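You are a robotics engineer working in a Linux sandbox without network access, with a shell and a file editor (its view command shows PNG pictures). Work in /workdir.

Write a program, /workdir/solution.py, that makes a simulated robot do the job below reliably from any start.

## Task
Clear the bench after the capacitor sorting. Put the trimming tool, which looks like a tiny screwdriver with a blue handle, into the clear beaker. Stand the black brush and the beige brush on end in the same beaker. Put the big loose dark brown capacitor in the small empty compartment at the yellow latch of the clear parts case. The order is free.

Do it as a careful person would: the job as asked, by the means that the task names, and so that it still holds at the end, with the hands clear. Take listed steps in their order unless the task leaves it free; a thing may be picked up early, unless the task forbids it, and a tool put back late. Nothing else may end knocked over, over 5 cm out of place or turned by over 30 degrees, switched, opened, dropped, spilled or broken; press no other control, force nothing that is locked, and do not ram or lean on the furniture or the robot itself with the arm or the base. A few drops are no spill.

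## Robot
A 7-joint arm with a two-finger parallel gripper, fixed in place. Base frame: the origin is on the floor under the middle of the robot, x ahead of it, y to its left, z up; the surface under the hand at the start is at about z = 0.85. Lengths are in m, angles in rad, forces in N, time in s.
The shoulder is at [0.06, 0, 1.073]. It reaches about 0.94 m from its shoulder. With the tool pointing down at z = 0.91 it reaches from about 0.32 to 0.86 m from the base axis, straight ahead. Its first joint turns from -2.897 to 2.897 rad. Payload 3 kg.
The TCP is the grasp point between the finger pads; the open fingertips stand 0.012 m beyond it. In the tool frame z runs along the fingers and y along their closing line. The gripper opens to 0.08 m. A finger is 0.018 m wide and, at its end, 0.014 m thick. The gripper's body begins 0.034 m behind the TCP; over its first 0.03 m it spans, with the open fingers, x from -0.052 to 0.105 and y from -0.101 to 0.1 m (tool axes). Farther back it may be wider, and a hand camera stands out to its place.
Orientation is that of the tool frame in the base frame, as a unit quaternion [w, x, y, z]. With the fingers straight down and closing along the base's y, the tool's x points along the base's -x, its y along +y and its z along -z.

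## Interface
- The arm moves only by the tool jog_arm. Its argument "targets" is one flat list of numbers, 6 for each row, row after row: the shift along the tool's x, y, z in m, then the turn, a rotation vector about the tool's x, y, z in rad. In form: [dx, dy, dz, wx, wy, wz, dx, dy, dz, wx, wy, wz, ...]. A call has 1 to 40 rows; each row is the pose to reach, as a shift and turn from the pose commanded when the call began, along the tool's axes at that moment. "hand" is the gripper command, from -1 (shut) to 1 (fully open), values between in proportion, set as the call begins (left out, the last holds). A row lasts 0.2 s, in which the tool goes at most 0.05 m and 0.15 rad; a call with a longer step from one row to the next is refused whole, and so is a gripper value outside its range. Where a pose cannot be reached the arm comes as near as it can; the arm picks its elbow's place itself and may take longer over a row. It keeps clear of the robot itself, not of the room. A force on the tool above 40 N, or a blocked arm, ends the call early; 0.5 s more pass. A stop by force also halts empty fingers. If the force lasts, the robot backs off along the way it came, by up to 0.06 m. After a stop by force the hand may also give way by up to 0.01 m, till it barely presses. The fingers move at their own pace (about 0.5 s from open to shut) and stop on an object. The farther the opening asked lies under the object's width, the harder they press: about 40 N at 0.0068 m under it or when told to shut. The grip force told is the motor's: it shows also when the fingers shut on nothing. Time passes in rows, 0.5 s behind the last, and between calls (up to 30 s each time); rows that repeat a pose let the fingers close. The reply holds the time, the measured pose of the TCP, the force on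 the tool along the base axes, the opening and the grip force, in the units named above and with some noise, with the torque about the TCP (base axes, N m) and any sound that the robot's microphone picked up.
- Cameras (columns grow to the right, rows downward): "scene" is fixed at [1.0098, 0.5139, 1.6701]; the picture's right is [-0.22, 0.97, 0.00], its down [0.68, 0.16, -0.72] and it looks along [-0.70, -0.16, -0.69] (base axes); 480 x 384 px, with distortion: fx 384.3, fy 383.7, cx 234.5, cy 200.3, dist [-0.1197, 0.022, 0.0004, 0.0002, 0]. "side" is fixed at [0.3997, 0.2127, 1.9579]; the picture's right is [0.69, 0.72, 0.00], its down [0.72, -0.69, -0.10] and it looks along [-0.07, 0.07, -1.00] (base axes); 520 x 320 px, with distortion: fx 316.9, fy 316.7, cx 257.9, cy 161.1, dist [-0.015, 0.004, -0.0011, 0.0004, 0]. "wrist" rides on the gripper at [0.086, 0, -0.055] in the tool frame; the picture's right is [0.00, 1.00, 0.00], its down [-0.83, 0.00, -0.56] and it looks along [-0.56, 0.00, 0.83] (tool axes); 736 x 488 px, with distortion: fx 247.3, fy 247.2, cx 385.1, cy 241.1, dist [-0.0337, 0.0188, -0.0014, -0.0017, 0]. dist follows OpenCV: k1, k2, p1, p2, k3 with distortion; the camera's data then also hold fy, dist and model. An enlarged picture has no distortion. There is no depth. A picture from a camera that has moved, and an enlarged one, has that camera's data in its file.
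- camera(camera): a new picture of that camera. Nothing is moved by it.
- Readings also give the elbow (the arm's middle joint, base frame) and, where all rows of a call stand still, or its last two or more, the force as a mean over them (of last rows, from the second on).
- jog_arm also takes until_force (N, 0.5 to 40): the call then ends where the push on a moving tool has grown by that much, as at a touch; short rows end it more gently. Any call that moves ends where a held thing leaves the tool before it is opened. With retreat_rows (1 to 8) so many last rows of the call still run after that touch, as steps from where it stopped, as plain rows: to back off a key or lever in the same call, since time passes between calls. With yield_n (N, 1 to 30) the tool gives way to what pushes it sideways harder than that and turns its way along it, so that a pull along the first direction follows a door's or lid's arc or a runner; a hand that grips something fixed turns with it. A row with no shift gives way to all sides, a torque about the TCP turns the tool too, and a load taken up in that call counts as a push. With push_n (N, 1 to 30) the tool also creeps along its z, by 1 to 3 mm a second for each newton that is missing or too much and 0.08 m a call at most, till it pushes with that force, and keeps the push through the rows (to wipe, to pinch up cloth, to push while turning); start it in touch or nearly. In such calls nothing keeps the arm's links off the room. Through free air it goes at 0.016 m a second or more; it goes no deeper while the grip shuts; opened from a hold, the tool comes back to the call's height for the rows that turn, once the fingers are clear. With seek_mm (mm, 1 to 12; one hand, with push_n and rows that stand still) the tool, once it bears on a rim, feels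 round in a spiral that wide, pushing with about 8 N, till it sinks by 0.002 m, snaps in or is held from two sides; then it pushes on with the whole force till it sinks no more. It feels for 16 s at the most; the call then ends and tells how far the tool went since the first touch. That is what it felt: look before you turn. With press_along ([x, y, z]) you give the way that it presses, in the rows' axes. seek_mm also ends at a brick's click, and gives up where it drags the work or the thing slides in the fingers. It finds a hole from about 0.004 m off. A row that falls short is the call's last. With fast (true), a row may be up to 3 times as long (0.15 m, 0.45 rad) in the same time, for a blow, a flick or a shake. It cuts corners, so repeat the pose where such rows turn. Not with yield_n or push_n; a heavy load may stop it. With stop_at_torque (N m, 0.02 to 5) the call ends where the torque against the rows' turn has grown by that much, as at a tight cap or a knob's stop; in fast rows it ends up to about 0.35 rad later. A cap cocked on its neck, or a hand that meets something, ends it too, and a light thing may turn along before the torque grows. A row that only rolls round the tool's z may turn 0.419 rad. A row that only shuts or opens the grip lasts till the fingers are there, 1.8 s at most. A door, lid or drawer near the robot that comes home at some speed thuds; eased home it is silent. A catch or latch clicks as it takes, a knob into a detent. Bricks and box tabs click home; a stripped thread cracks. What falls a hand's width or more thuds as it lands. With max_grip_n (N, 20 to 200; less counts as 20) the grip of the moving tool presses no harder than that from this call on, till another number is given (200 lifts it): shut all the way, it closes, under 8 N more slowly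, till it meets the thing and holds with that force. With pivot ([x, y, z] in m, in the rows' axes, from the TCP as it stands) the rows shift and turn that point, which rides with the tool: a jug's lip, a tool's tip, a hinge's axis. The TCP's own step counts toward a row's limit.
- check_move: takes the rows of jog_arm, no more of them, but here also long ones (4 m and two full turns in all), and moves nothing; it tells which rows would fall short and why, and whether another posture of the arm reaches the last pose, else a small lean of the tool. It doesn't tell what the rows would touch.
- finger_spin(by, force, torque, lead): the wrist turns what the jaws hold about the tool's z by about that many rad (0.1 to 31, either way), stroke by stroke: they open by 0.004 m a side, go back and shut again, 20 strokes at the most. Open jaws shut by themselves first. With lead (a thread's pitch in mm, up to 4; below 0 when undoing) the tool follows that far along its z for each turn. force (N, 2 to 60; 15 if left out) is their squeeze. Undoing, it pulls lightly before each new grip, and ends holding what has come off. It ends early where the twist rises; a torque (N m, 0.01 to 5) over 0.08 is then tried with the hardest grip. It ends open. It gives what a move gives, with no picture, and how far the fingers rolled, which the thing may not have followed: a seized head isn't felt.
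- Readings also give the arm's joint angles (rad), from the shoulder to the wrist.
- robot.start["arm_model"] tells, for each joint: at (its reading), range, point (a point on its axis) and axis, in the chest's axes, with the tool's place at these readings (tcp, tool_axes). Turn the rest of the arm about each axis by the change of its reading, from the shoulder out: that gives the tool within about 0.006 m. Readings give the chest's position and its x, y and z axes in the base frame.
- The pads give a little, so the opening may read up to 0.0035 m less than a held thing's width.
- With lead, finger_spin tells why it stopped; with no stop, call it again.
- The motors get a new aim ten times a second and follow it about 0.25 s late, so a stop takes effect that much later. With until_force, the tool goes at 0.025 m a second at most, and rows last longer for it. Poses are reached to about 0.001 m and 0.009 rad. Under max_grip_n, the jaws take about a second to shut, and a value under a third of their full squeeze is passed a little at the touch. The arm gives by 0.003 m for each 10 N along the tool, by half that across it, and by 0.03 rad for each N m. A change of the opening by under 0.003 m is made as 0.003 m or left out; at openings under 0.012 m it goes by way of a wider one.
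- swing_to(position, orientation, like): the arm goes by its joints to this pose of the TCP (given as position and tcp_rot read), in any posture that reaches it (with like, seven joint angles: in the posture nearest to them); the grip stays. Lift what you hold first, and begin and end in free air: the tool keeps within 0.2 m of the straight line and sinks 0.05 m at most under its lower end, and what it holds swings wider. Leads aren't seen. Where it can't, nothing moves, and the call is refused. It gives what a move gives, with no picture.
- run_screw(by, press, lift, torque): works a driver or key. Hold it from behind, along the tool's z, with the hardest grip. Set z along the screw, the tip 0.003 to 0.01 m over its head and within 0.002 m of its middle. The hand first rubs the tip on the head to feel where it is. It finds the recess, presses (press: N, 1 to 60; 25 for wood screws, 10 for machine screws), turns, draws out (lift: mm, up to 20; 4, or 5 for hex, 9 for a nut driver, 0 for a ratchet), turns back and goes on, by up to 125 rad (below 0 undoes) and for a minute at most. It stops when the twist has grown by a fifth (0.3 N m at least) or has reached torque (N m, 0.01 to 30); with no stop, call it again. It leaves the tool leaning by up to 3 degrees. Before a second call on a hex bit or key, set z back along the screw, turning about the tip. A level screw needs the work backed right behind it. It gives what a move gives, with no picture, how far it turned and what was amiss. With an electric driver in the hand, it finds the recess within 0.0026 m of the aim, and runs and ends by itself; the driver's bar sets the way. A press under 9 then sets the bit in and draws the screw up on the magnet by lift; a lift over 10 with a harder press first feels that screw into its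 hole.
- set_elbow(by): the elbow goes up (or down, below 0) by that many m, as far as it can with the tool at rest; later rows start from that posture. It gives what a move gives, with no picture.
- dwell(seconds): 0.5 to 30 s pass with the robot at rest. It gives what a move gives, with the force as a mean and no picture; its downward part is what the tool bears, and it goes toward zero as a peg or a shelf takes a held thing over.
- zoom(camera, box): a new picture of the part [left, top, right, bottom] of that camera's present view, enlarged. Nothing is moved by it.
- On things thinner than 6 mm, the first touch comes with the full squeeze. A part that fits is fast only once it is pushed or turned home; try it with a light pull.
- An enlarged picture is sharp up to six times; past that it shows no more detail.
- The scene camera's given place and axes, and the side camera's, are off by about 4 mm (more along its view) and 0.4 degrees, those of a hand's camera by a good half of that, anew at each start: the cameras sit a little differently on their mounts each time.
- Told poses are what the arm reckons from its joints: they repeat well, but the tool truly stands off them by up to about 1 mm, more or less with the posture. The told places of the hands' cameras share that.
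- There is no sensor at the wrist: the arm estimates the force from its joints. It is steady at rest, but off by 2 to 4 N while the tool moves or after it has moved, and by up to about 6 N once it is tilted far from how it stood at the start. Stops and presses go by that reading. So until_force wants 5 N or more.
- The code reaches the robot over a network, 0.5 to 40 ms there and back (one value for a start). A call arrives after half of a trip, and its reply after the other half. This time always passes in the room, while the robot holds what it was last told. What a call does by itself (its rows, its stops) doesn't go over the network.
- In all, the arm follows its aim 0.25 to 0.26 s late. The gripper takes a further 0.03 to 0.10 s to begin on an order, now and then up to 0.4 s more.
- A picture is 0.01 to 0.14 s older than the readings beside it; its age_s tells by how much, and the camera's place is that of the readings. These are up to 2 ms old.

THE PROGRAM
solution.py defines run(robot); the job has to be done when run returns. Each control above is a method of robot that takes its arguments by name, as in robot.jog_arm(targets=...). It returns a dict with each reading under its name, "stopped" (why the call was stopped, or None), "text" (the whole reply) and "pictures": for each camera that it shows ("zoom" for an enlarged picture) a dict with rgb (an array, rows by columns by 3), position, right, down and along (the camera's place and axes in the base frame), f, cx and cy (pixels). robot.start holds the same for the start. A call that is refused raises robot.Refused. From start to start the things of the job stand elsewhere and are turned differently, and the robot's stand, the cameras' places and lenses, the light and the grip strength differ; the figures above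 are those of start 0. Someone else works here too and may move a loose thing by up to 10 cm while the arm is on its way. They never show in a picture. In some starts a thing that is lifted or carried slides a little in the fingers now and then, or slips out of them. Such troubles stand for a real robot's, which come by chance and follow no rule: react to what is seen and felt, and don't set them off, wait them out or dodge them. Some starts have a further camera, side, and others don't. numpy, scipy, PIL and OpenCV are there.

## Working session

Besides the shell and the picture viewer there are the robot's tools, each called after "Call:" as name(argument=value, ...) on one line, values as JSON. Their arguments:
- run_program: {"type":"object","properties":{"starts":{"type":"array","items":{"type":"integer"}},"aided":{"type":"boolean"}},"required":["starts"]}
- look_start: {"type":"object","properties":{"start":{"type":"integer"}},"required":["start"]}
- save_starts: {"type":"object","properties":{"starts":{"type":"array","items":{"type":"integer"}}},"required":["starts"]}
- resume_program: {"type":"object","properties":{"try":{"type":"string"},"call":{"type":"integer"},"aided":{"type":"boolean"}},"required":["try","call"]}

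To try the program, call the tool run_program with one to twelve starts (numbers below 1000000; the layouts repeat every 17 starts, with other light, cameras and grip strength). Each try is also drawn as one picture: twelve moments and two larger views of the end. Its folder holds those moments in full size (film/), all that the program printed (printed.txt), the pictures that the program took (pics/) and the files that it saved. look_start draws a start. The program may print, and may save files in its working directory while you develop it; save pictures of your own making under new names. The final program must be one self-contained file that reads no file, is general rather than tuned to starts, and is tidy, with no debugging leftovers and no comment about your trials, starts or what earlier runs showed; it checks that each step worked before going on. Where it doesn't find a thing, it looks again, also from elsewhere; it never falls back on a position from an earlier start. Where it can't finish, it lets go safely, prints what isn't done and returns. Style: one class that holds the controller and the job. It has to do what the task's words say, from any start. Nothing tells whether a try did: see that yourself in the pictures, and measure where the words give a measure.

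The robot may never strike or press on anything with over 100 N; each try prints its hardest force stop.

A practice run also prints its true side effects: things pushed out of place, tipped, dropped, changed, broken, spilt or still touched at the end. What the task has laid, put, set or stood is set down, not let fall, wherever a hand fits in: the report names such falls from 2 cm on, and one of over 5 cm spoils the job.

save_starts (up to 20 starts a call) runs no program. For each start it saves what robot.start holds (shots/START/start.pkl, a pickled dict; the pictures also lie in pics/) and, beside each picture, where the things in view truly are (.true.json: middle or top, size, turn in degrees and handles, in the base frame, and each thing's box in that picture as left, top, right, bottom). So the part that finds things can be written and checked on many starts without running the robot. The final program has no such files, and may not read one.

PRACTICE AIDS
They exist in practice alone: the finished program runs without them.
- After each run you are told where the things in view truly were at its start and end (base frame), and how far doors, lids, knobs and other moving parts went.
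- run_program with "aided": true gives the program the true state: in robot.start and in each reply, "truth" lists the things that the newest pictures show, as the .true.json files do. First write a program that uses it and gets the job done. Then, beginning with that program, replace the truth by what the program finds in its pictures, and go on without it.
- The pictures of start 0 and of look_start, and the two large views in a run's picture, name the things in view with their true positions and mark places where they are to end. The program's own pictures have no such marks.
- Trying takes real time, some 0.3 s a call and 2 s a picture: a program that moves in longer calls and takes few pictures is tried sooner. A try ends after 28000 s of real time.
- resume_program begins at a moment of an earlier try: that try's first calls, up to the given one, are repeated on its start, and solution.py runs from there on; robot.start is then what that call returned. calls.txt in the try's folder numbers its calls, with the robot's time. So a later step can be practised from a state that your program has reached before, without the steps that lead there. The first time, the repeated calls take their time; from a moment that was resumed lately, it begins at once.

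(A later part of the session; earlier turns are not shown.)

View /tmp/scene0.png

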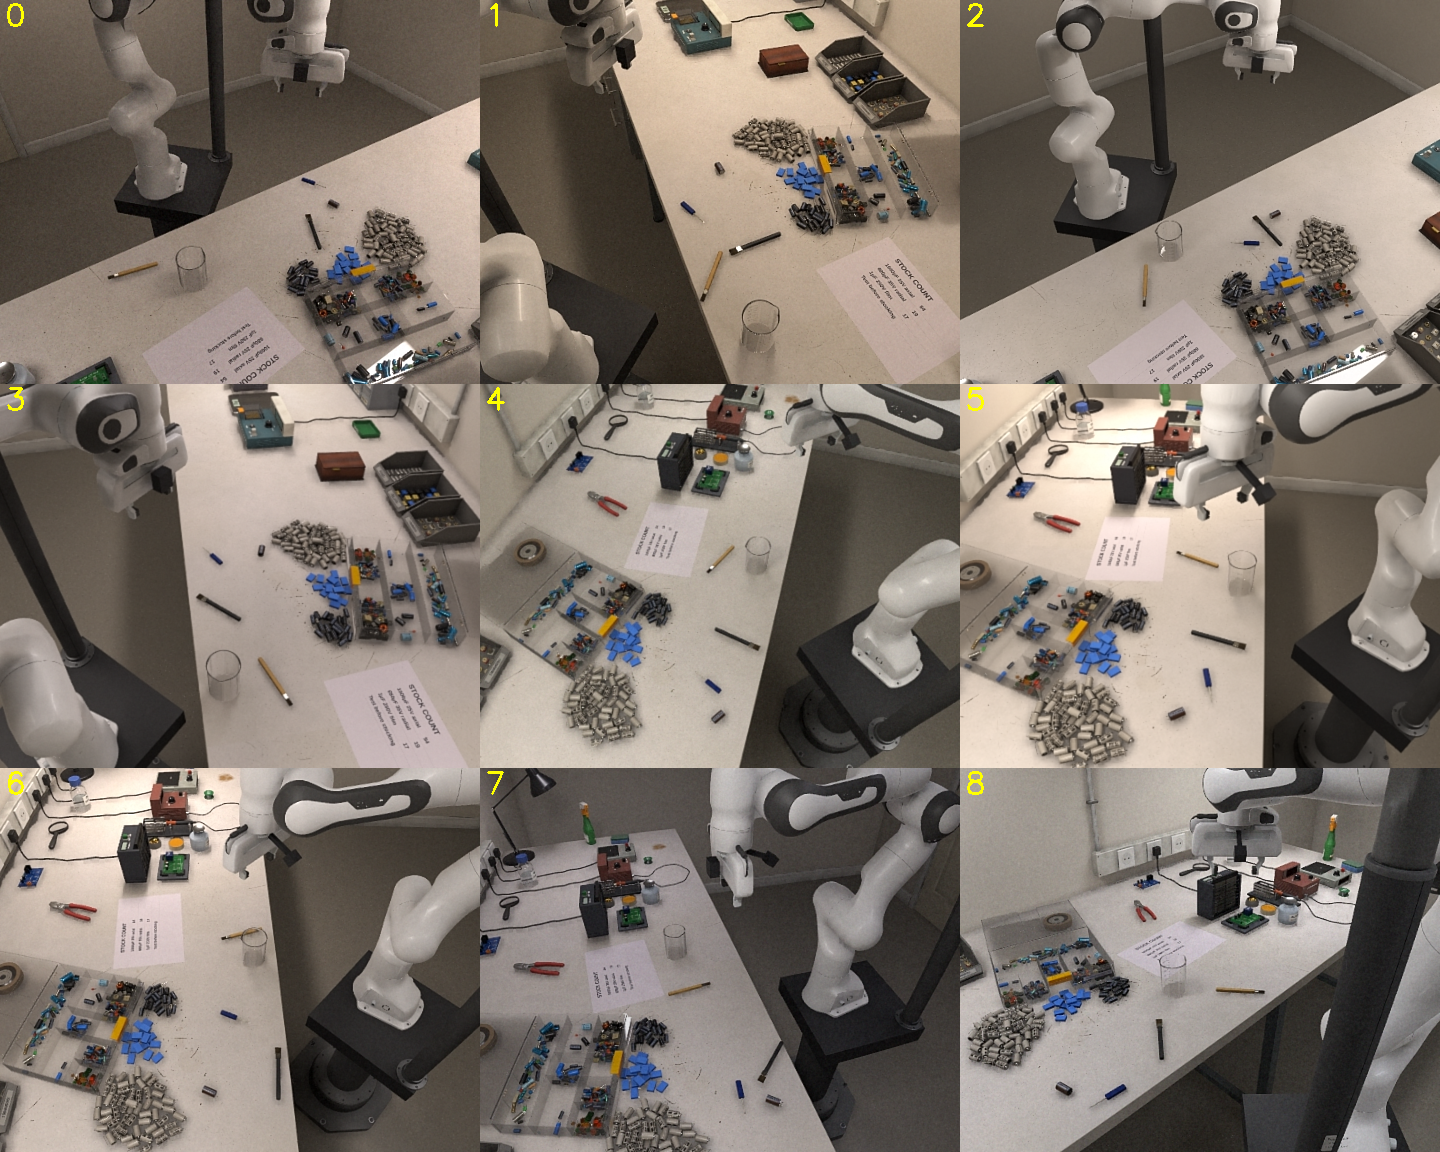

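View /tmp/scene1.png

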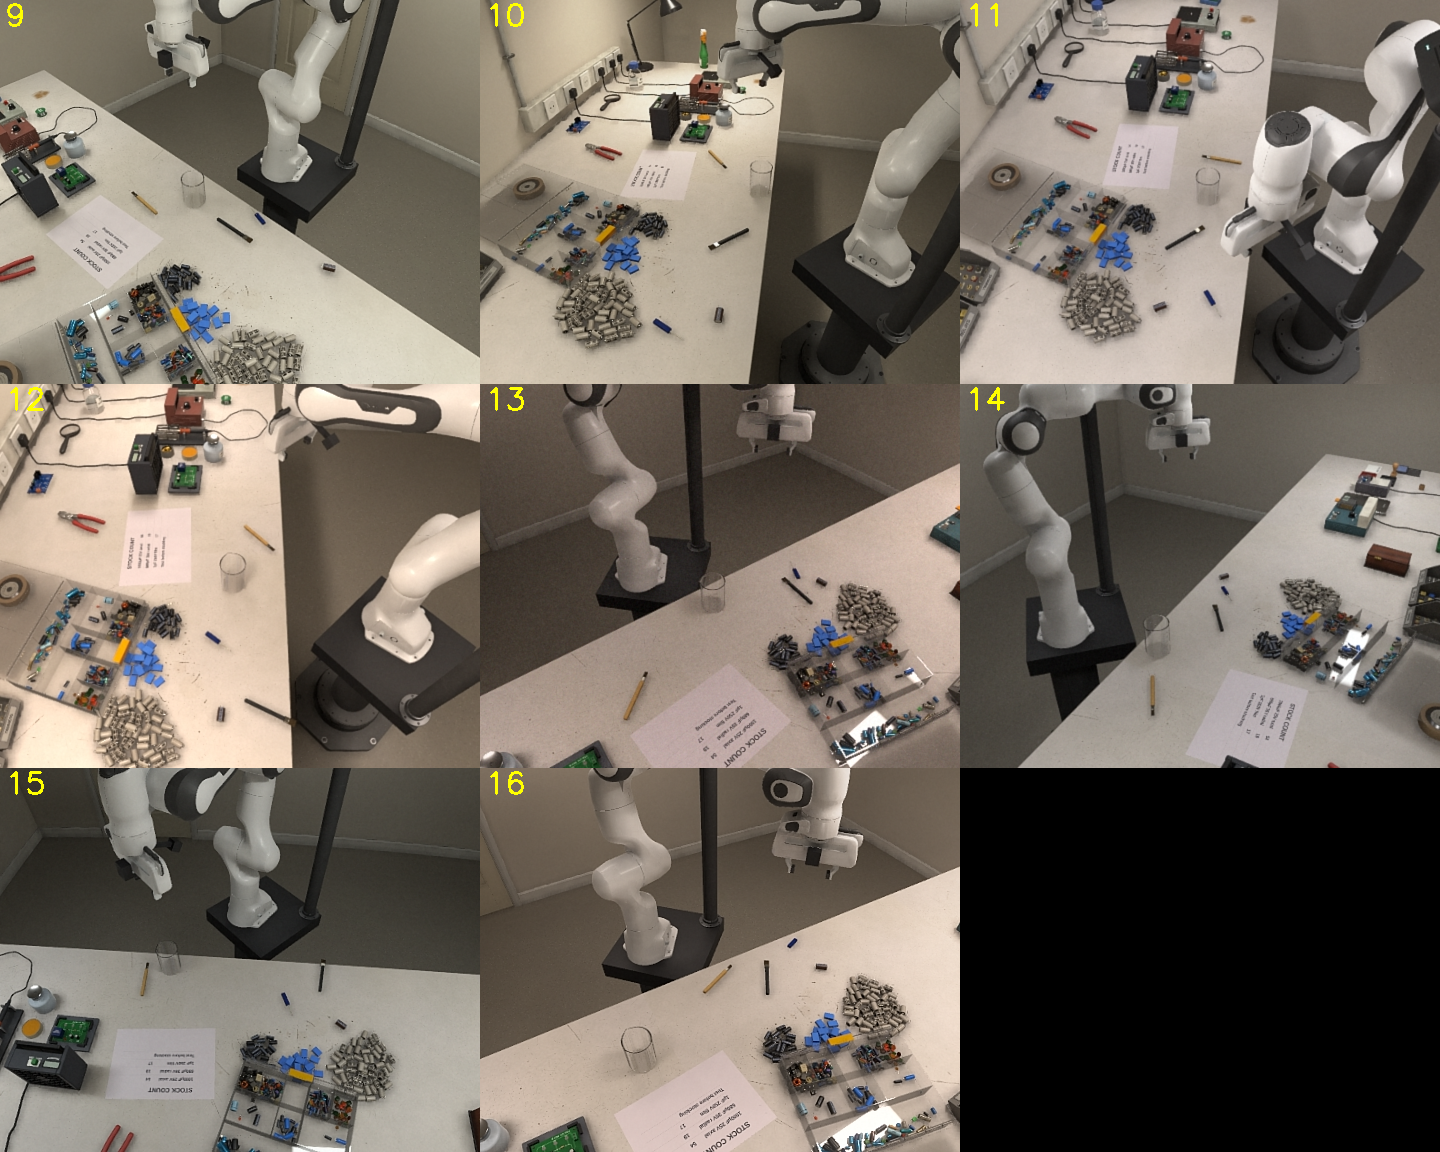

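View /tmp/side0.png

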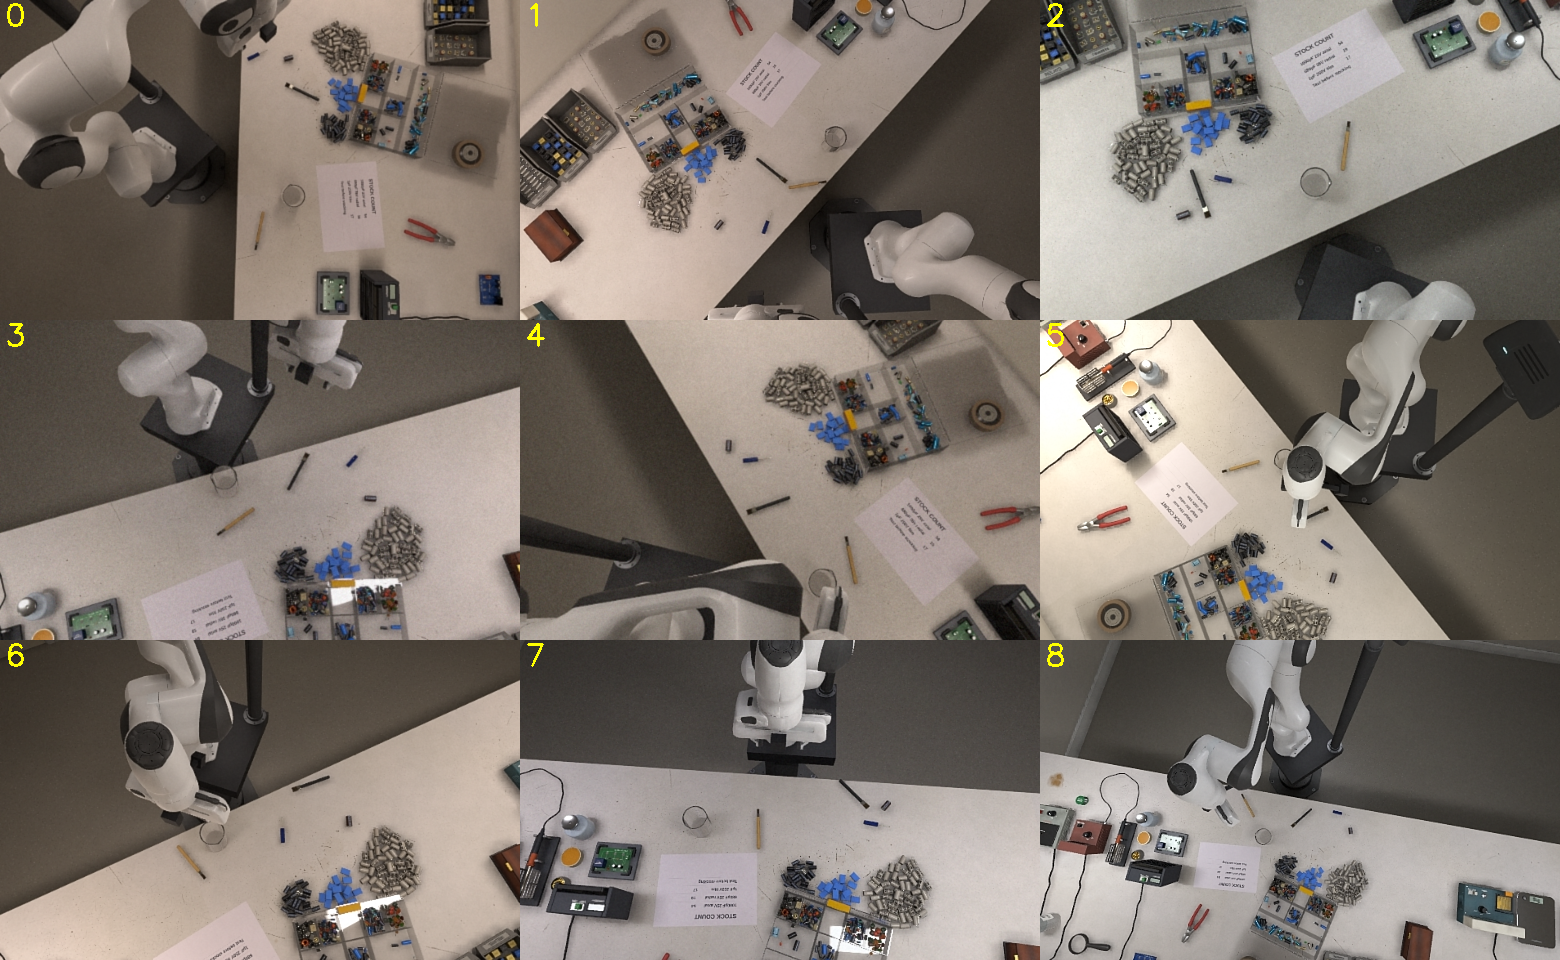

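View /tmp/wrist0.png

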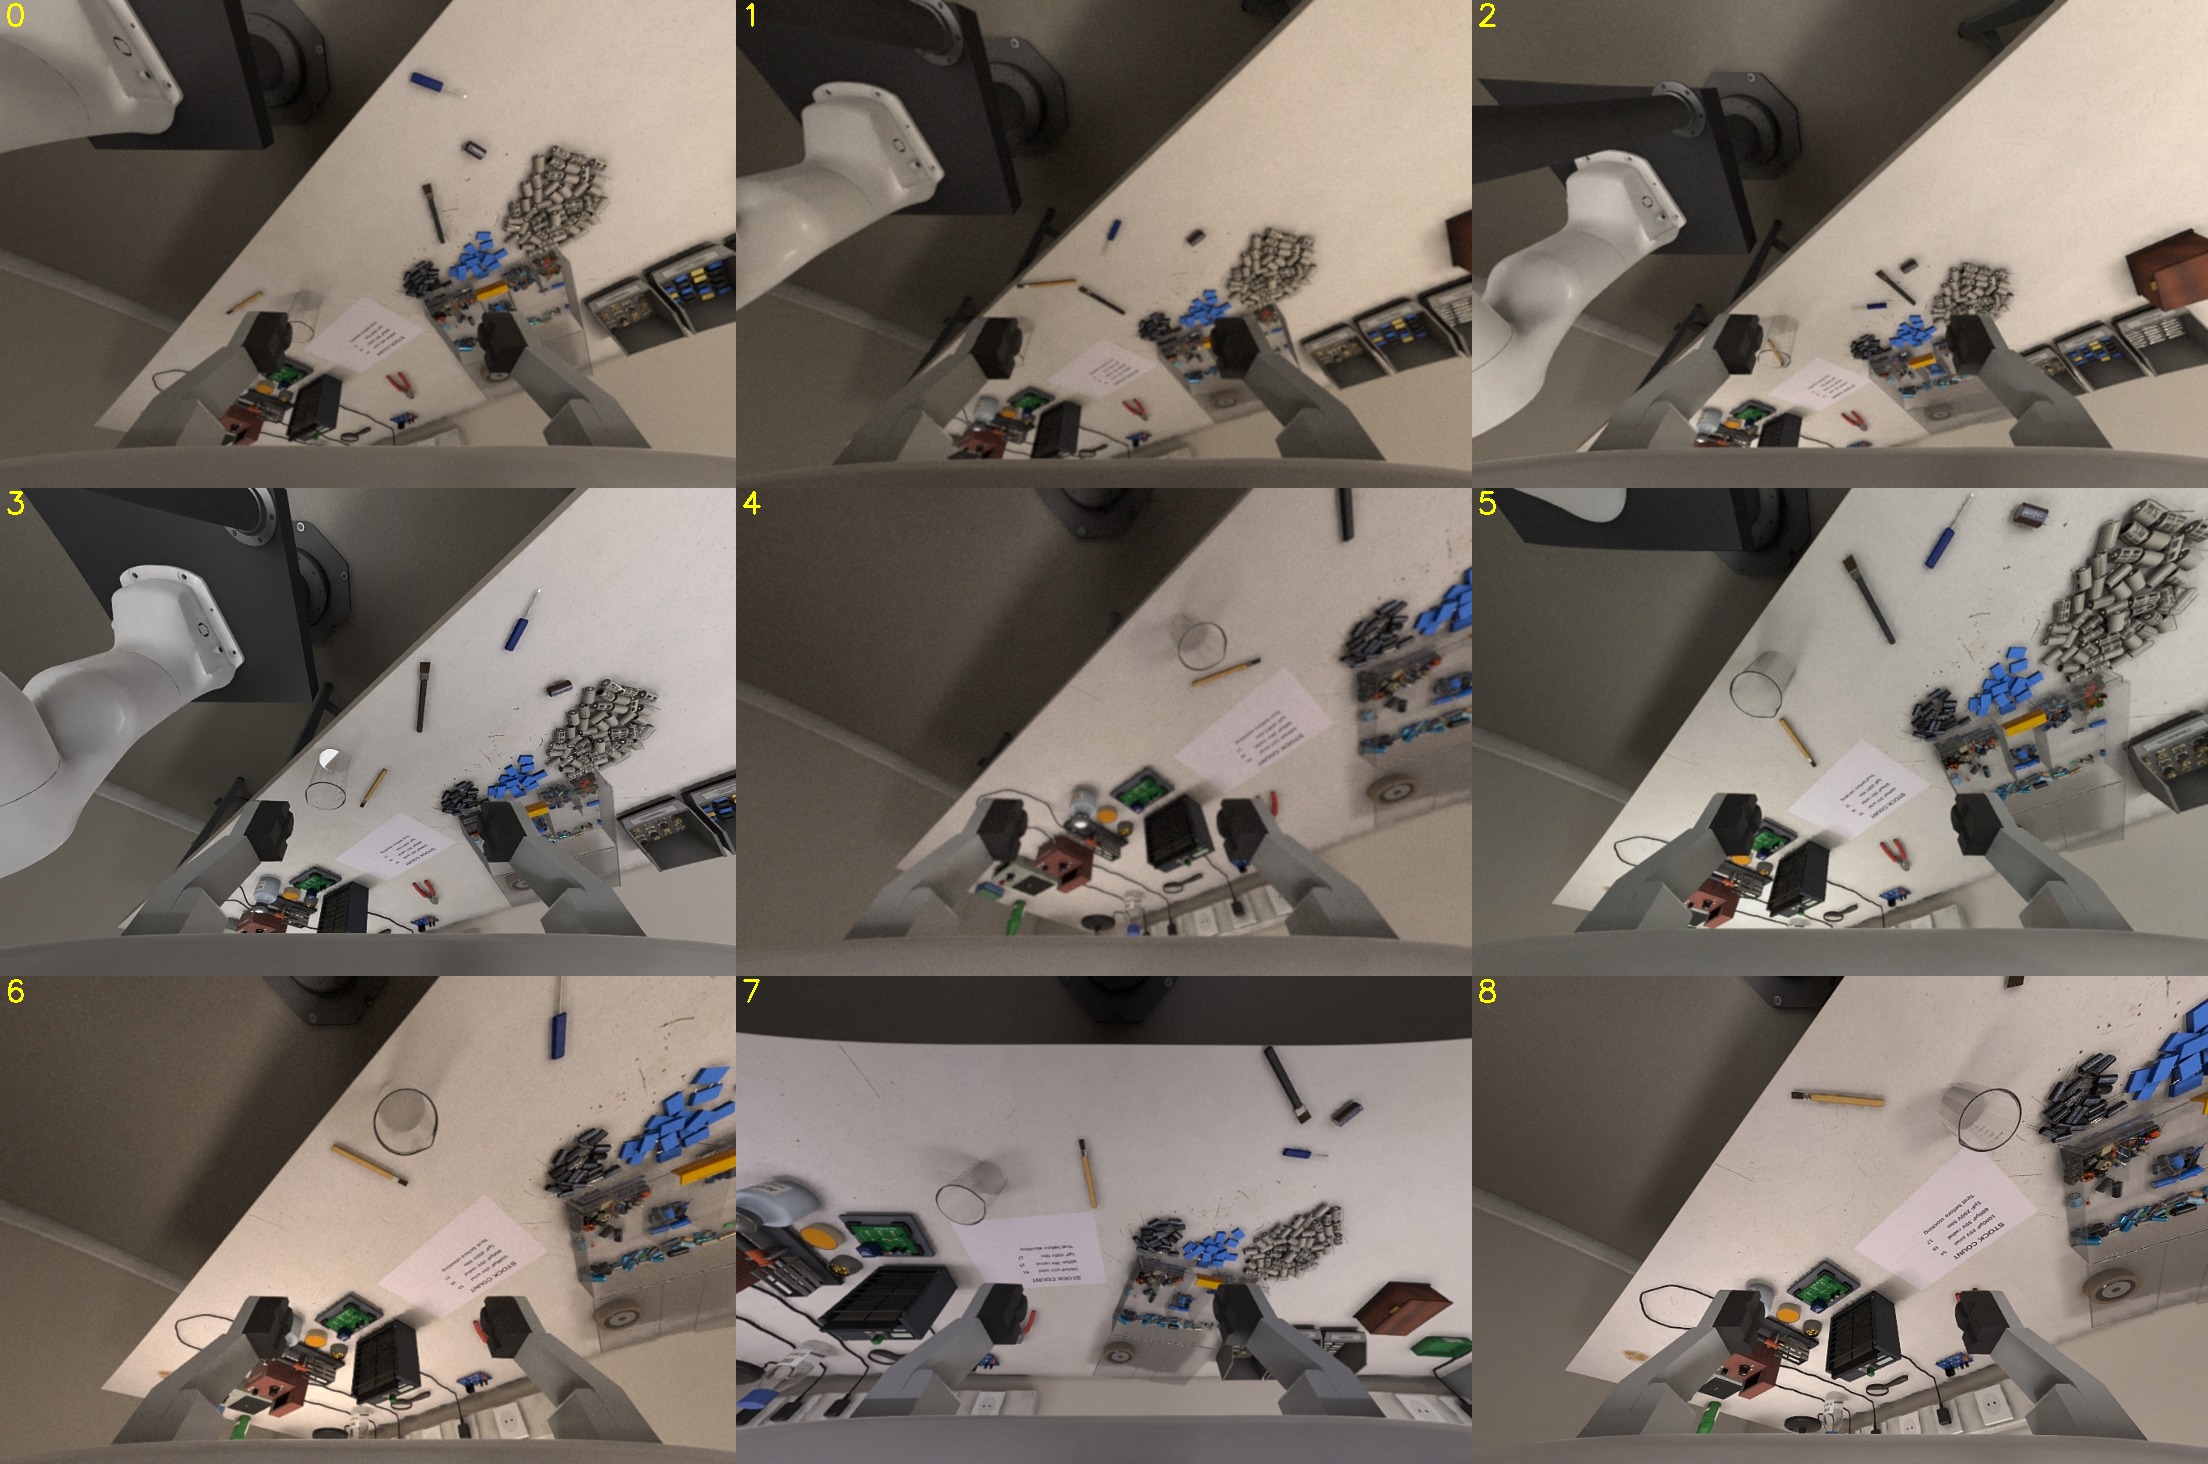

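```bash
cd /workdir; mkdir -p dev; cat > solution.py <<'E'
import pickle, time
import numpy as np
from scipy.spatial.transform import Rotation as Rot

def pose(r):
    w,x,y,z=r['tcp_rot']
    return np.array(r['position']), Rot.from_quat([x,y,z,w]).as_matrix()

def down(yaw, tilt=0.0):
    x=np.array([np.cos(yaw),np.sin(yaw),0]); z=np.array([0,0,-1.0])
    return np.column_stack([x,np.cross(z,x),z])@Rot.from_rotvec([0,tilt,0]).as_matrix()

class J:
    def __init__(s,robot):
        s.robot=robot; s.r=robot.start; s.n=0
    def go(s,p,R,**k):
        p0,R0=pose(s.r)
        d=R0.T@(np.array(p)-p0); w=Rot.from_matrix(R0.T@R).as_rotvec()
        n=int(max(1,np.ceil(np.linalg.norm(d)/0.04),np.ceil(np.linalg.norm(w)/0.13)))
        rows=[np.r_[d,w]*(i+1)/n for i in range(n)]+[np.r_[d,w]]
        s.r=s.robot.jog_arm(targets=[float(v) for v in np.ravel(rows)],**k)
        print('go',np.round(p,3),s.r['text'],list(s.r['pictures']))
    def keep(s,name,r):
        pickle.dump(r,open(f'{name}.pkl','wb'))
    def zoom_at(s,name,cam,pt,half):
        c=s.cams[cam]
        v=np.array(pt)-c['position']; a=v@c['along']
        u=c['cx']+c['f']*(v@c['right'])/a; w=c['cy']+c['f']*(v@c['down'])/a
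        h=half*c['f']/a
        H,W=c['rgb'].shape[:2]
        r=s.robot.zoom(camera=cam,box=[int(max(0,u-h)),int(max(0,w-h)),int(min(W,u+h)),int(min(H,w+h))])
        print(name,r['text'],{k:(b.shape if k=='rgb' else b) for k,b in r['pictures']['zoom'].items()})
        s.keep(name,r)
    def run(s):
        s.cams=dict(s.r['pictures'])
        T={t['name']:t for t in s.r['truth']}
        print(s.r['truth'])
        for key,name in [('trim','trimming tool'),('cap','4700 microfarad radial capacitor'),('black','board brush'),('case','empty latch compartment'),('beaker','lab beaker'),('beige','flux brush')]:
            t=T[name]; c=np.array(t.get('centre',t.get('top')))
            az=np.arctan2(c[1],c[0]-0.06)
            R=down(az+np.pi)
            o=np.array([np.cos(az),np.sin(az),0])
            s.go([*(c-o*(0.08 if key=='case' else 0.0))[:2],1.02],R)
            r=s.robot.camera(camera='wrist'); s.keep(key+'_w',r); s.cams['wrist']=r['pictures']['wrist']
            s.zoom_at(key+'_z','wrist',c,0.08)
        for i,yaw in enumerate([np.pi+0.2,np.pi*1.5+0.2]):
            s.go([0.5,0.42,1.1],down(yaw),hand=1 if i==0 else -0.6)
            s.zoom_at(f'hand{i}','scene',[0.5,0.42,1.15],0.14)
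        s.go([0.5,0.42,1.1],down(np.pi+0.2,-0.7),hand=-0.6)
        s.zoom_at('hand2','scene',[0.5,0.42,1.13],0.12)
        r=s.robot.camera(camera='wrist'); s.keep('hand_w',r)
        print(s.robot.check_move(targets=[0,0,0.1,0,0,0,0.5,0,0.1,0,0,0,-0.8,0,0,0,0,0]))

def run(robot):
    J(robot).run()
E
```

```text
(no output)
```

Call:
run_program(starts=[0], aided=true)

```text
start 0: the program ran to its end; ended at 22 s after 26 calls; force stops 0; side effects: none; picture: runs/002_start0/film.png
truly, at the start (base frame, m): trimming tool middle [0.047, 0.546, 0.854], turned 73.0 degrees; lab beaker middle [0.488, 0.281, 0.897], turned -23.0 degrees; board brush middle [0.256, 0.564, 0.855], turned -160.0 degrees; flux brush middle [0.501, 0.119, 0.855], turned -55.0 degrees; 4700 microfarad radial capacitor middle [0.132, 0.61, 0.859], turned -118.0 degrees; empty latch compartment top [0.445, 0.713, 0.852], turned -60.0 degrees; 1000 microfarad axial capacitor middle [0.157, 0.726, 0.857], turned 18.0 degrees; 1000 microfarad axial capacitor middle [0.201, 0.719, 0.857], turned 31.0 degrees; 1000 microfarad axial capacitor middle [0.242, 0.71, 0.857], turned 19.0 degrees; 680 microfarad radial capacitor middle [0.382, 0.538, 0.856], turned -50.0 degrees; 1000 microfarad axial capacitor middle [0.185, 0.731, 0.858], turned 31.0 degrees; film capacitor middle [0.304, 0.666, 0.854], turned -91.0 degrees
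truly, at the end (base frame, m): trimming tool middle [0.047, 0.546, 0.854], turned 73.0 degrees; lab beaker middle [0.488, 0.281, 0.897], turned -23.0 degrees; board brush middle [0.256, 0.564, 0.855], turned -160.0 degrees; flux brush middle [0.501, 0.119, 0.855], turned -55.0 degrees; 4700 microfarad radial capacitor middle [0.132, 0.61, 0.859], turned -118.0 degrees; empty latch compartment top [0.445, 0.713, 0.852], turned -60.0 degrees; 680 microfarad radial capacitor middle [0.46, 0.516, 0.856], turned -105.0 degrees; 680 microfarad radial capacitor middle [0.424, 0.527, 0.859], turned 139.0 degrees; 680 microfarad radial capacitor middle [0.43, 0.537, 0.86], turned 141.0 degrees; 680 microfarad radial capacitor middle [0.452, 0.53, 0.856], turned -97.0 degrees; 680 microfarad radial capacitor middle [0.395, 0.521, 0.856], turned 166.0 degrees; 680 microfarad radial capacitor middle [0.475, 0.54, 0.856], turned -73.0 degrees; 680 microfarad radial capacitor middle [0.426, 0.551, 0.86], turned 173.0 degrees; 680 microfarad radial capacitor middle [0.408, 0.548, 0.856], turned 142.0 degrees; 680 microfarad radial capacitor middle [0.395, 0.541, 0.858], turned 143.0 degrees; 680 microfarad radial capacitor middle [0.435, 0.562, 0.859], turned 173.0 degrees
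truly, parts that move: case latch slides from 12 (shut) to 0 (open) mm: 0 at the start, 0 to 0 on the way, 0 at the end; alcohol pump dish slides from 0 (shut) to 7 (open) mm: -0 at the start, -0 to -0 on the way, -0 at the end; fan switch slides from 0 (shut) to 14 (open) mm: 0 at the start, 0 to 0 on the way, 0 at the end
, 'truth': [{'name': 'trimming tool', 'centre': [0.047, 0.546, 0.854], 'size': [0.082, 0.013, 0.009], 'yaw': 73.0, 'tilt': 0, 'foot_top_z': [0.85, 0.859]}, {'name': 'lab beaker', 'centre': [0.488, 0.281, 0.897], 'size': [0.075, 0.071, 0.095], 'yaw': -23.0, 'tilt': 0, 'foot_top_z': [0.85, 0.945]}, {'name': 'board brush', 'centre': [0.256, 0.564, 0.855], 'size': [0.132, 0.014, 0.01], 'yaw': -160.0, 'tilt': 0, 'foot_top_z': [0.85, 0.86]}, {'name': 'flux brush', 'centre': [0.501, 0.119, 0.855], 'size': [0.132, 0.01, 0.01], 'yaw': -55.0, 'tilt': 0, 'foot_top_z': [0.85, 0.86]}, {'name': '4700 microfarad radial capacitor', 'centre': [0.132, 0.61, 0.859], 'size': [0.04, 0.018, 0.018], 'yaw': -118.0, 'tilt': 0, 'foot_top_z': [0.85, 0.868]}, {'name': 'empty latch compartment', 'top': [0.445, 0.713, 0.852], 'size': [0.059, 0.068], 'yaw': -60.0}, {'name': '680 microfarad radial capacitor', 'centre': [0.46, 0.516, 0.856], 'size': [0.052, 0.012, 0.012], 'yaw': -105.0, 'tilt': 30, 'foot_top_z': [0.848, 0.864]}, {'name': '680 microfarad radial capacitor', 'centre': [0.424, 0.527, 0.859], 'size': [0.042, 0.012, 0.012], 'yaw': 139.0, 'tilt': 140, 'foot_top_z': [0.848, 0.87]}, {'name': '680 microfarad radial capacitor', 'centre': [0.43, 0.537, 0.86], 'size': [0.042, 0.012, 0.012], 'yaw': 141.0, 'tilt': 51, 'foot_top_z': [0.851, 0.868]}, {'name': '680 microfarad radial capacitor', 'centre': [0.452, 0.53, 0.856], 'size': [0.051, 0.012, 0.012], 'yaw': -97.0, 'tilt': 150,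 'foot_top_z': [0.848, 0.864]}, {'name': '680 microfarad radial capacitor', 'centre': [0.395, 0.521, 0.856], 'size': [0.05, 0.012, 0.012], 'yaw': 166.0, 'tilt': 1, 'foot_top_z': [0.85, 0.862]}, {'name': '680 microfarad radial capacitor', 'centre': [0.475, 0.54, 0.856], 'size': [0.05, 0.012, 0.012], 'yaw': -73.0, 'tilt': 0, 'foot_top_z': [0.85, 0.862]}, {'name': '680 microfarad radial capacitor', 'centre': [0.426, 0.551, 0.86], 'size': [0.044, 0.012, 0.012], 'yaw': 173.0, 'tilt': 10, 'foot_top_z': [0.85, 0.87]}, {'name': '680 microfarad radial capacitor', 'centre': [0.408, 0.548, 0.856], 'size': [0.044, 0.012, 0.012], 'yaw': 142.0, 'tilt': 13, 'foot_top_z': [0.849, 0.863]}, {'name': '680 microfarad radial capacitor', 'centre': [0.395, 0.541, 0.858], 'size': [0.04, 0.012, 0.012], 'yaw': 143.0, 'tilt': 32, 'foot_top_z': [0.848, 0.868]}, {'name': '680 microfarad radial capacitor', 'centre': [0.435, 0.562, 0.859], 'size': [0.028, 0.012, 0.012], 'yaw': 173.0, 'tilt': 31, 'foot_top_z': [0.848, 0.87]}], 'pictures': {}}
```

```bash
cd /workdir; ls runs/002_start0 runs/002_start0/pics; head -c 5000 runs/002_start0/printed.txt | tail -c 3200; grep -n "go " runs/002_start0/printed.txt; tail -c 6000 runs/002_start0/printed.txt | head -c 2500; cat runs/002_start0/calls.txt | head -30 | cut -c1-200
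```

```text
runs/002_start0:
beaker_w.pkl
beaker_z.pkl
beige_w.pkl
beige_z.pkl
black_w.pkl
black_z.pkl
calls.txt
cap_w.pkl
cap_z.pkl
case_w.pkl
case_z.pkl
film
film.png
hand0.pkl
hand1.pkl
hand2.pkl
hand_w.pkl
pics
printed.txt
solution.py
trim_w.pkl
trim_z.pkl

runs/002_start0/pics:
000_scene.json
000_scene.png
000_side.json
000_side.png
000_wrist.json
000_wrist.png
002_wrist.json
002_wrist.png
003_zoom.json
003_zoom.png
005_wrist.json
005_wrist.png
006_zoom.json
006_zoom.png
009_wrist.json
009_wrist.png
010_zoom.json
010_zoom.png
012_wrist.json
012_wrist.png
013_zoom.json
013_zoom.png
015_wrist.json
015_wrist.png
016_zoom.json
016_zoom.png
019_wrist.json
019_wrist.png
020_zoom.json
020_zoom.png
022_zoom.json
022_zoom.png
025_zoom.json
025_zoom.png
027_zoom.json
027_zoom.png
028_wrist.json
028_wrist.png
]
go [0.047 0.546 1.02 ] time_s: 3.3
position: [0.0472, 0.5456, 1.0198]
tcp_rot: [0.001, 0.715, -0.699, 0.002]
force: [-0.3, 1.3, -0.4]
wrist_torque: [-0.11, 0.01, 0.21]
width: 0.0802
grasp_force: 0.1
joint angles: [1.407, 0.052, 0.188, 2.143, -0.014, 0.951, 0.012]
elbow: [0.0611, 0.099, 1.3841]
joints allow a turn about the tool's z of: [1.92, -3.665]
chest position: [-0.0001, 0.0, 1.0731]
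chest axes: [[1.0, 0.0, 0.0], [0.0, 1.0, 0.0], [0.0, 0.0, 1.0]] []
trim_z 2.83 times; it has an f, cx and cy of its own {'position': array([0.0489, 0.4601, 1.0757]), 'right': array([-0.9998, -0.0226, -0.0025]), 'down': array([-0.0202,  0.8279,  0.5606]), 'along': array([-0.0106,  0.5605, -0.8281]), 'f': 700.7, 'cx': 367.3, 'cy': 406.7, 'age_s': 0.029, 'rgb': (486, 736, 3)}
go [0.132 0.61  1.02 ] time_s: 4.7
position: [0.1324, 0.6102, 1.0198]
tcp_rot: [0.001, -0.664, 0.748, 0.001]
force: [-0.3, 0.8, 0.1]
wrist_torque: [-0.15, -0.11, 0.04]
width: 0.0802
grasp_force: 0.0
joint angles: [1.382, 0.246, 0.075, 1.883, -0.023, 1.012, 0.016]
elbow: [0.0829, 0.1549, 1.3591]
joints allow a turn about the tool's z of: [2.094, -3.665]
chest position: [-0.0001, 0.0, 1.0731]
chest axes: [[1.0, -0.0001, 0.0], [0.0001, 1.0, 0.0], [0.0, 0.0, 1.0]] []
cap_z 2.75 times; it has an f, cx and cy of its own {'position': array([0.1218, 0.5251, 1.0753]), 'right': array([-9.929e-01,  1.184e-01, -8.000e-04]), 'down': array([0.0973, 0.8197, 0.5645]), 'along': array([ 0.0674,  0.5604, -0.8255]), 'f': 680.2, 'cx': 368.7, 'cy': 400.5, 'age_s': 0.039, 'rgb': (486, 736, 3)}
go [0.256 0.564 1.02 ] time_s: 6.3
position: [0.2555, 0.5641, 1.0204]
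tcp_rot: [-0.001, -0.581, 0.814, 0.003]
force: [-1.2, 0.2, -1.2]
wrist_torque: [-0.1, -0.16, 0.16]
width: 0.0802
grasp_force: 0.0
joint angles: [1.237, 0.194, -0.003, 1.955, 0.01, 0.991, -0.01]
elbow: [0.1059, 0.134, 1.3669]
joints allow a turn about the tool's z of: [2.094, -3.665]
chest position: [-0.0001, 0.0, 1.0731]
chest axes: [[1.0, -0.0001, 0.0], [0.0001, 1.0, 0.0], [0.0, 0.0, 1.0]] []
black_z 2.80 times; it has an f, cx and cy of its own {'position': array([0.2277, 0.4828, 1.0757]), 'right': array([-0.9457,  0.325 ,  0.0073]), 'down': array([0.272 , 0.7787, 0.5653]), 'along': array([ 0.1781,  0.5365, -0.8249]), 'f': 692.6, 'cx': 374.5, 'cy': 407.6, 'age_s': 0.05, 'rgb': (486, 736, 3)}
go [0.407 0.643 1.02 ] time_s: 8.1
position: [0.4065, 0.6422, 1.0196]
tcp_rot: [0.001, -0.512, 0.859, -0.003]
force: [1.0, 0.4, -1.6]
wrist_torque: [-0.2, 0.06, 0.11]
width: 0.0802
grasp_force: 0.1
joint angles: [1.145, 0.634, -0.094, 1.286, 0.052, 1.227, -0.024]
elbow: [0.1723, 0.2268, 1.2789]
joints allow a turn about the tool's z of: [2.269, -3.84]
chest position: [-0.0001, 0.0, 1.0731]
chest axes: [[1.0, -0.0001, 0.0], [0.0001, 1.0, 0.0], [0.0, 0.0, 1.0]] []
case_z 3.38 times; it has an f, cx and cy of its own {'position': array([0.3653, 0.5671, 1.0755]), 'right': array([-0.8795,  0.476 , -0.0063]), 'down': array([0.3907, 0.7292, 0.5619]), 'along': array([ 0.272 ,  0.4916, -0.8272]), 'f': 835.4, 'cx': 367.7, 'cy': 207.2, 'age_s': 0.029, 'rgb': (486, 736, 3)}
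go [0.488 0.281 1.02 ] time_s: 10.8
position: [0.4884, 0.2812, 1.02]
tcp_rot: [-0.001, -0.285, 0.959, 2:go [0.047 0.546 1.02 ] time_s: 3.3
15:go [0.132 0.61  1.02 ] time_s: 4.7
28:go [0.256 0.564 1.02 ] time_s: 6.3
41:go [0.407 0.643 1.02 ] time_s: 8.1
54:go [0.488 0.281 1.02 ] time_s: 10.8
67:go [0.501 0.119 1.02 ] time_s: 12.6
80:go [0.5  0.42 1.1 ] time_s: 15.0
93:go [0.5  0.42 1.1 ] time_s: 18.3
106:go [0.5  0.42 1.1 ] time_s: 21.7
0.9, 'cy': 335.7, 'age_s': 0.023, 'rgb': (486, 736, 3)}
go [0.501 0.119 1.02 ] time_s: 12.6
position: [0.5014, 0.1195, 1.0194]
tcp_rot: [0.002, -0.132, 0.991, 0.0]
force: [0.6, 0.9, 0.2]
wrist_torque: [-0.2, 0.02, 0.1]
width: 0.0802
grasp_force: 0.1
joint angles: [0.735, -0.23, -0.461, 2.443, -0.129, 0.904, 0.098]
elbow: [0.0841, -0.028, 1.3981]
joints allow a turn about the tool's z of: [2.094, -4.363]
chest position: [-0.0001, 0.0, 1.0731]
chest axes: [[1.0, -0.0001, 0.0], [0.0001, 1.0, 0.0], [0.0, 0.0, 1.0]] []
beige_z 2.78 times; it has an f, cx and cy of its own {'position': array([0.4185, 0.097 , 1.0745]), 'right': array([-2.626e-01,  9.649e-01,  9.000e-04]), 'down': array([0.7954, 0.2159, 0.5663]), 'along': array([ 0.5462,  0.1494, -0.8242]), 'f': 688.3, 'cx': 370.2, 'cy': 408.1, 'age_s': 0.035, 'rgb': (486, 736, 3)}
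go [0.5  0.42 1.1 ] time_s: 15.0
position: [0.4993, 0.4203, 1.0992]
tcp_rot: [-0.002, -0.103, 0.995, -0.002]
force: [-0.4, 1.0, -1.5]
wrist_torque: [-0.12, -0.05, 0.05]
width: 0.0802
grasp_force: 0.0
joint angles: [0.915, 0.168, -0.162, 1.782, 0.028, 1.199, 0.539]
elbow: [0.1521, 0.0971, 1.371]
joints allow a turn about the tool's z of: [1.571, -4.189]
chest position: [-0.0001, 0.0, 1.0731]
chest axes: [[1.0, 0.0001, 0.0], [-0.0001, 1.0, 0.0], [0.0, 0.0, 1.0]] []
hand0 2.60 times; it has an f, cx and cy of its own {'position': array([1.0098, 0.5139, 1.6701]), 'right': array([-0.2248,  0.9744,  0.    ]), 'down': array([ 0.6757,  0.1558, -0.7205]), 'along': array([-0.7021, -0.1619, -0.6934]), 'f': 998.9, 'cx': 209.4, 'cy': 171.5, 'age_s': 0.084, 'rgb': (384, 480, 3)}
go [0.5  0.42 1.1 ] time_s: 18.3
position: [0.5004, 0.4199, 1.1008]
tcp_rot: [-0.001, 0.773, -0.635, -0.001]
force: [-0.8, 1.4, -0.6]
wrist_torque: [-0.29, -0.17, -0.1]
width: 0.0156
grasp_force: 0.0
joint angles: [0.88, 0.164, -0.127, 1.784, 0.026, 1.194, -1.021]
elbow: [0.1521, 0.095, 1.3709]
joints allow a turn about the tool's z of: [3.142, -2.618]
chest position: [-0.0001, 0.0, 1.0731]
chest axes: [[1.0, 0.0, 0.0], [0.0, 1.0, 0.0], [0.0, 0.0, 1.0]] []
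hand1 2.60 times; it has an f, cx and cy of its own {'position': array([1.0098, 0.5139, 1.6701]), 'right': array([-0.2248,  0.9744,  0.    ]), 'down': array([ 0.6757,  0.1558, -0.7205]), 'along': array([-0.7021, -0.1619, -0.6934]), 'f': 998.9, 'cx': 209.4, 'cy': 171.5, 'age_s': 0.041, 'rgb': (384, 480, 3)}
go [0.5  0.42 1.1 ] time_s: 21.7
position: [0.5003, 0.4197, 1.1003]
tcp_rot: [0.343, -0.093, 0.934, 0.037]
force: [0.4,1 3.3 s jog_arm
2 3.4 s camera
3 3.4 s zoom
4 4.7 s jog_arm
5 4.7 s camera
6 4.8 s zoom
7 6.3 s jog_arm
8 6.3 s camera
9 6.3 s zoom
10 8.1 s jog_arm
11 8.1 s camera
12 8.1 s zoom
13 10.8 s jog_arm
14 10.8 s camera
15 10.9 s zoom
16 12.6 s jog_arm
17 12.6 s camera
18 12.7 s zoom
19 15.0 s jog_arm
20 15.0 s zoom
21 18.3 s jog_arm
22 18.3 s zoom
23 21.7 s jog_arm
24 21.7 s zoom
25 21.7 s camera
26 21.7 s check_move
```

```bash
cd /workdir; cat > dev/tile.py <<'E'
import sys, cv2, numpy as np
out=sys.argv[1]; cols=int(sys.argv[2]); sc=float(sys.argv[3])
ims=[cv2.imread(f) for f in sys.argv[4:]]
ims=[cv2.resize(i,None,fx=sc,fy=sc,interpolation=cv2.INTER_AREA if sc<1 else cv2.INTER_CUBIC) for i in ims]
H=max(i.shape[0] for i in ims); W=max(i.shape[1] for i in ims)
L=[]
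for f,i in zip(sys.argv[4:],ims):
    c=np.zeros((H,W,3),np.uint8); c[:i.shape[0],:i.shape[1]]=i
    cv2.putText(c,f.split('/')[-1][:-4],(4,14),0,0.5,(0,255,255),1); L.append(c)
while len(L)%cols: L.append(np.zeros((H,W,3),np.uint8))
cv2.imwrite(out,np.vstack([np.hstack(L[r:r+cols]) for r in range(0,len(L),cols)]))
E
cd runs/002_start0/pics; python3 /workdir/dev/tile.py /tmp/t.png 2 1 003_zoom.png 006_zoom.png 010_zoom.png 013_zoom.png 016_zoom.png 020_zoom.png;  python3 /workdir/dev/tile.py /tmp/t2.png 3 1.2 022_zoom.png 025_zoom.png 027_zoom.png; python3 /workdir/dev/tile.py /tmp/t3.png 2 1 012_wrist.png 028_wrist.png; tail -n 3 ../printed.txt | cut -c1-1500
```

```text
chest axes: [[1.0, 0.0, 0.0], [0.0, 1.0, 0.0], [0.0, 0.0, 1.0]] []
hand2 3.09 times; it has an f, cx and cy of its own {'position': array([1.0098, 0.5139, 1.6701]), 'right': array([-0.2248,  0.9744,  0.    ]), 'down': array([ 0.6757,  0.1558, -0.7205]), 'along': array([-0.7021, -0.1619, -0.6934]), 'f': 1188.1, 'cx': 204.0, 'cy': 144.2, 'age_s': 0.054, 'rgb': (384, 480, 3)}
{'stopped': None, 'text': 'would fall short: row 2, 3 (row 2: joint 2, 7 at its end (1 is at the shoulder); short by 0.061 m and 0.0 rad; no clear posture reaches the last pose from here)', 'would fall short': 'row 2, 3 (row 2: joint 2, 7 at its end (1 is at the shoulder); short by 0.061 m and 0.0 rad; no clear posture reaches the last pose from here)', 'truth': [{'name': 'trimming tool', 'centre': [0.047, 0.546, 0.854], 'size': [0.082, 0.013, 0.009], 'yaw': 73.0, 'tilt': 0, 'foot_top_z': [0.85, 0.859]}, {'name': 'lab beaker', 'centre': [0.488, 0.281, 0.897], 'size': [0.075, 0.071, 0.095], 'yaw': -23.0, 'tilt': 0, 'foot_top_z': [0.85, 0.945]}, {'name': 'board brush', 'centre': [0.256, 0.564, 0.855], 'size': [0.132, 0.014, 0.01], 'yaw':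 -160.0, 'tilt': 0, 'foot_top_z': [0.85, 0.86]}, {'name': 'flux brush', 'centre': [0.501, 0.119, 0.855], 'size': [0.132, 0.01, 0.01], 'yaw': -55.0, 'tilt': 0, 'foot_top_z': [0.85, 0.86]}, {'name': '4700 microfarad radial capacitor', 'centre': [0.132, 0.61, 0.859], 'size': [0.04, 0.018, 0.018], 'yaw': -118.0, 'tilt': 0, 'foot_top_z': [0.85, 0.868]}, {'name': 'empty latch compartment', 'top': [0.445, 0.713, 0.852], 'size': [0.059, 0.068], 'yaw': -60.0}, {'name': '680 microfarad radial capacitor', 'centre': [0.46, 0.516, 0.856], 'size': [0.052, 0.012, 0.012], 'yaw': -105.0, 'tilt': 30, 'foot_top_z': [0.848, 0.864]}, {'name': '680 microfarad radial capacitor', 'centre': [0.424, 0.527, 0.859], 'size': [0.042, 0.012, 0.012], 'yaw': 139.0, 'tilt': 140,
```

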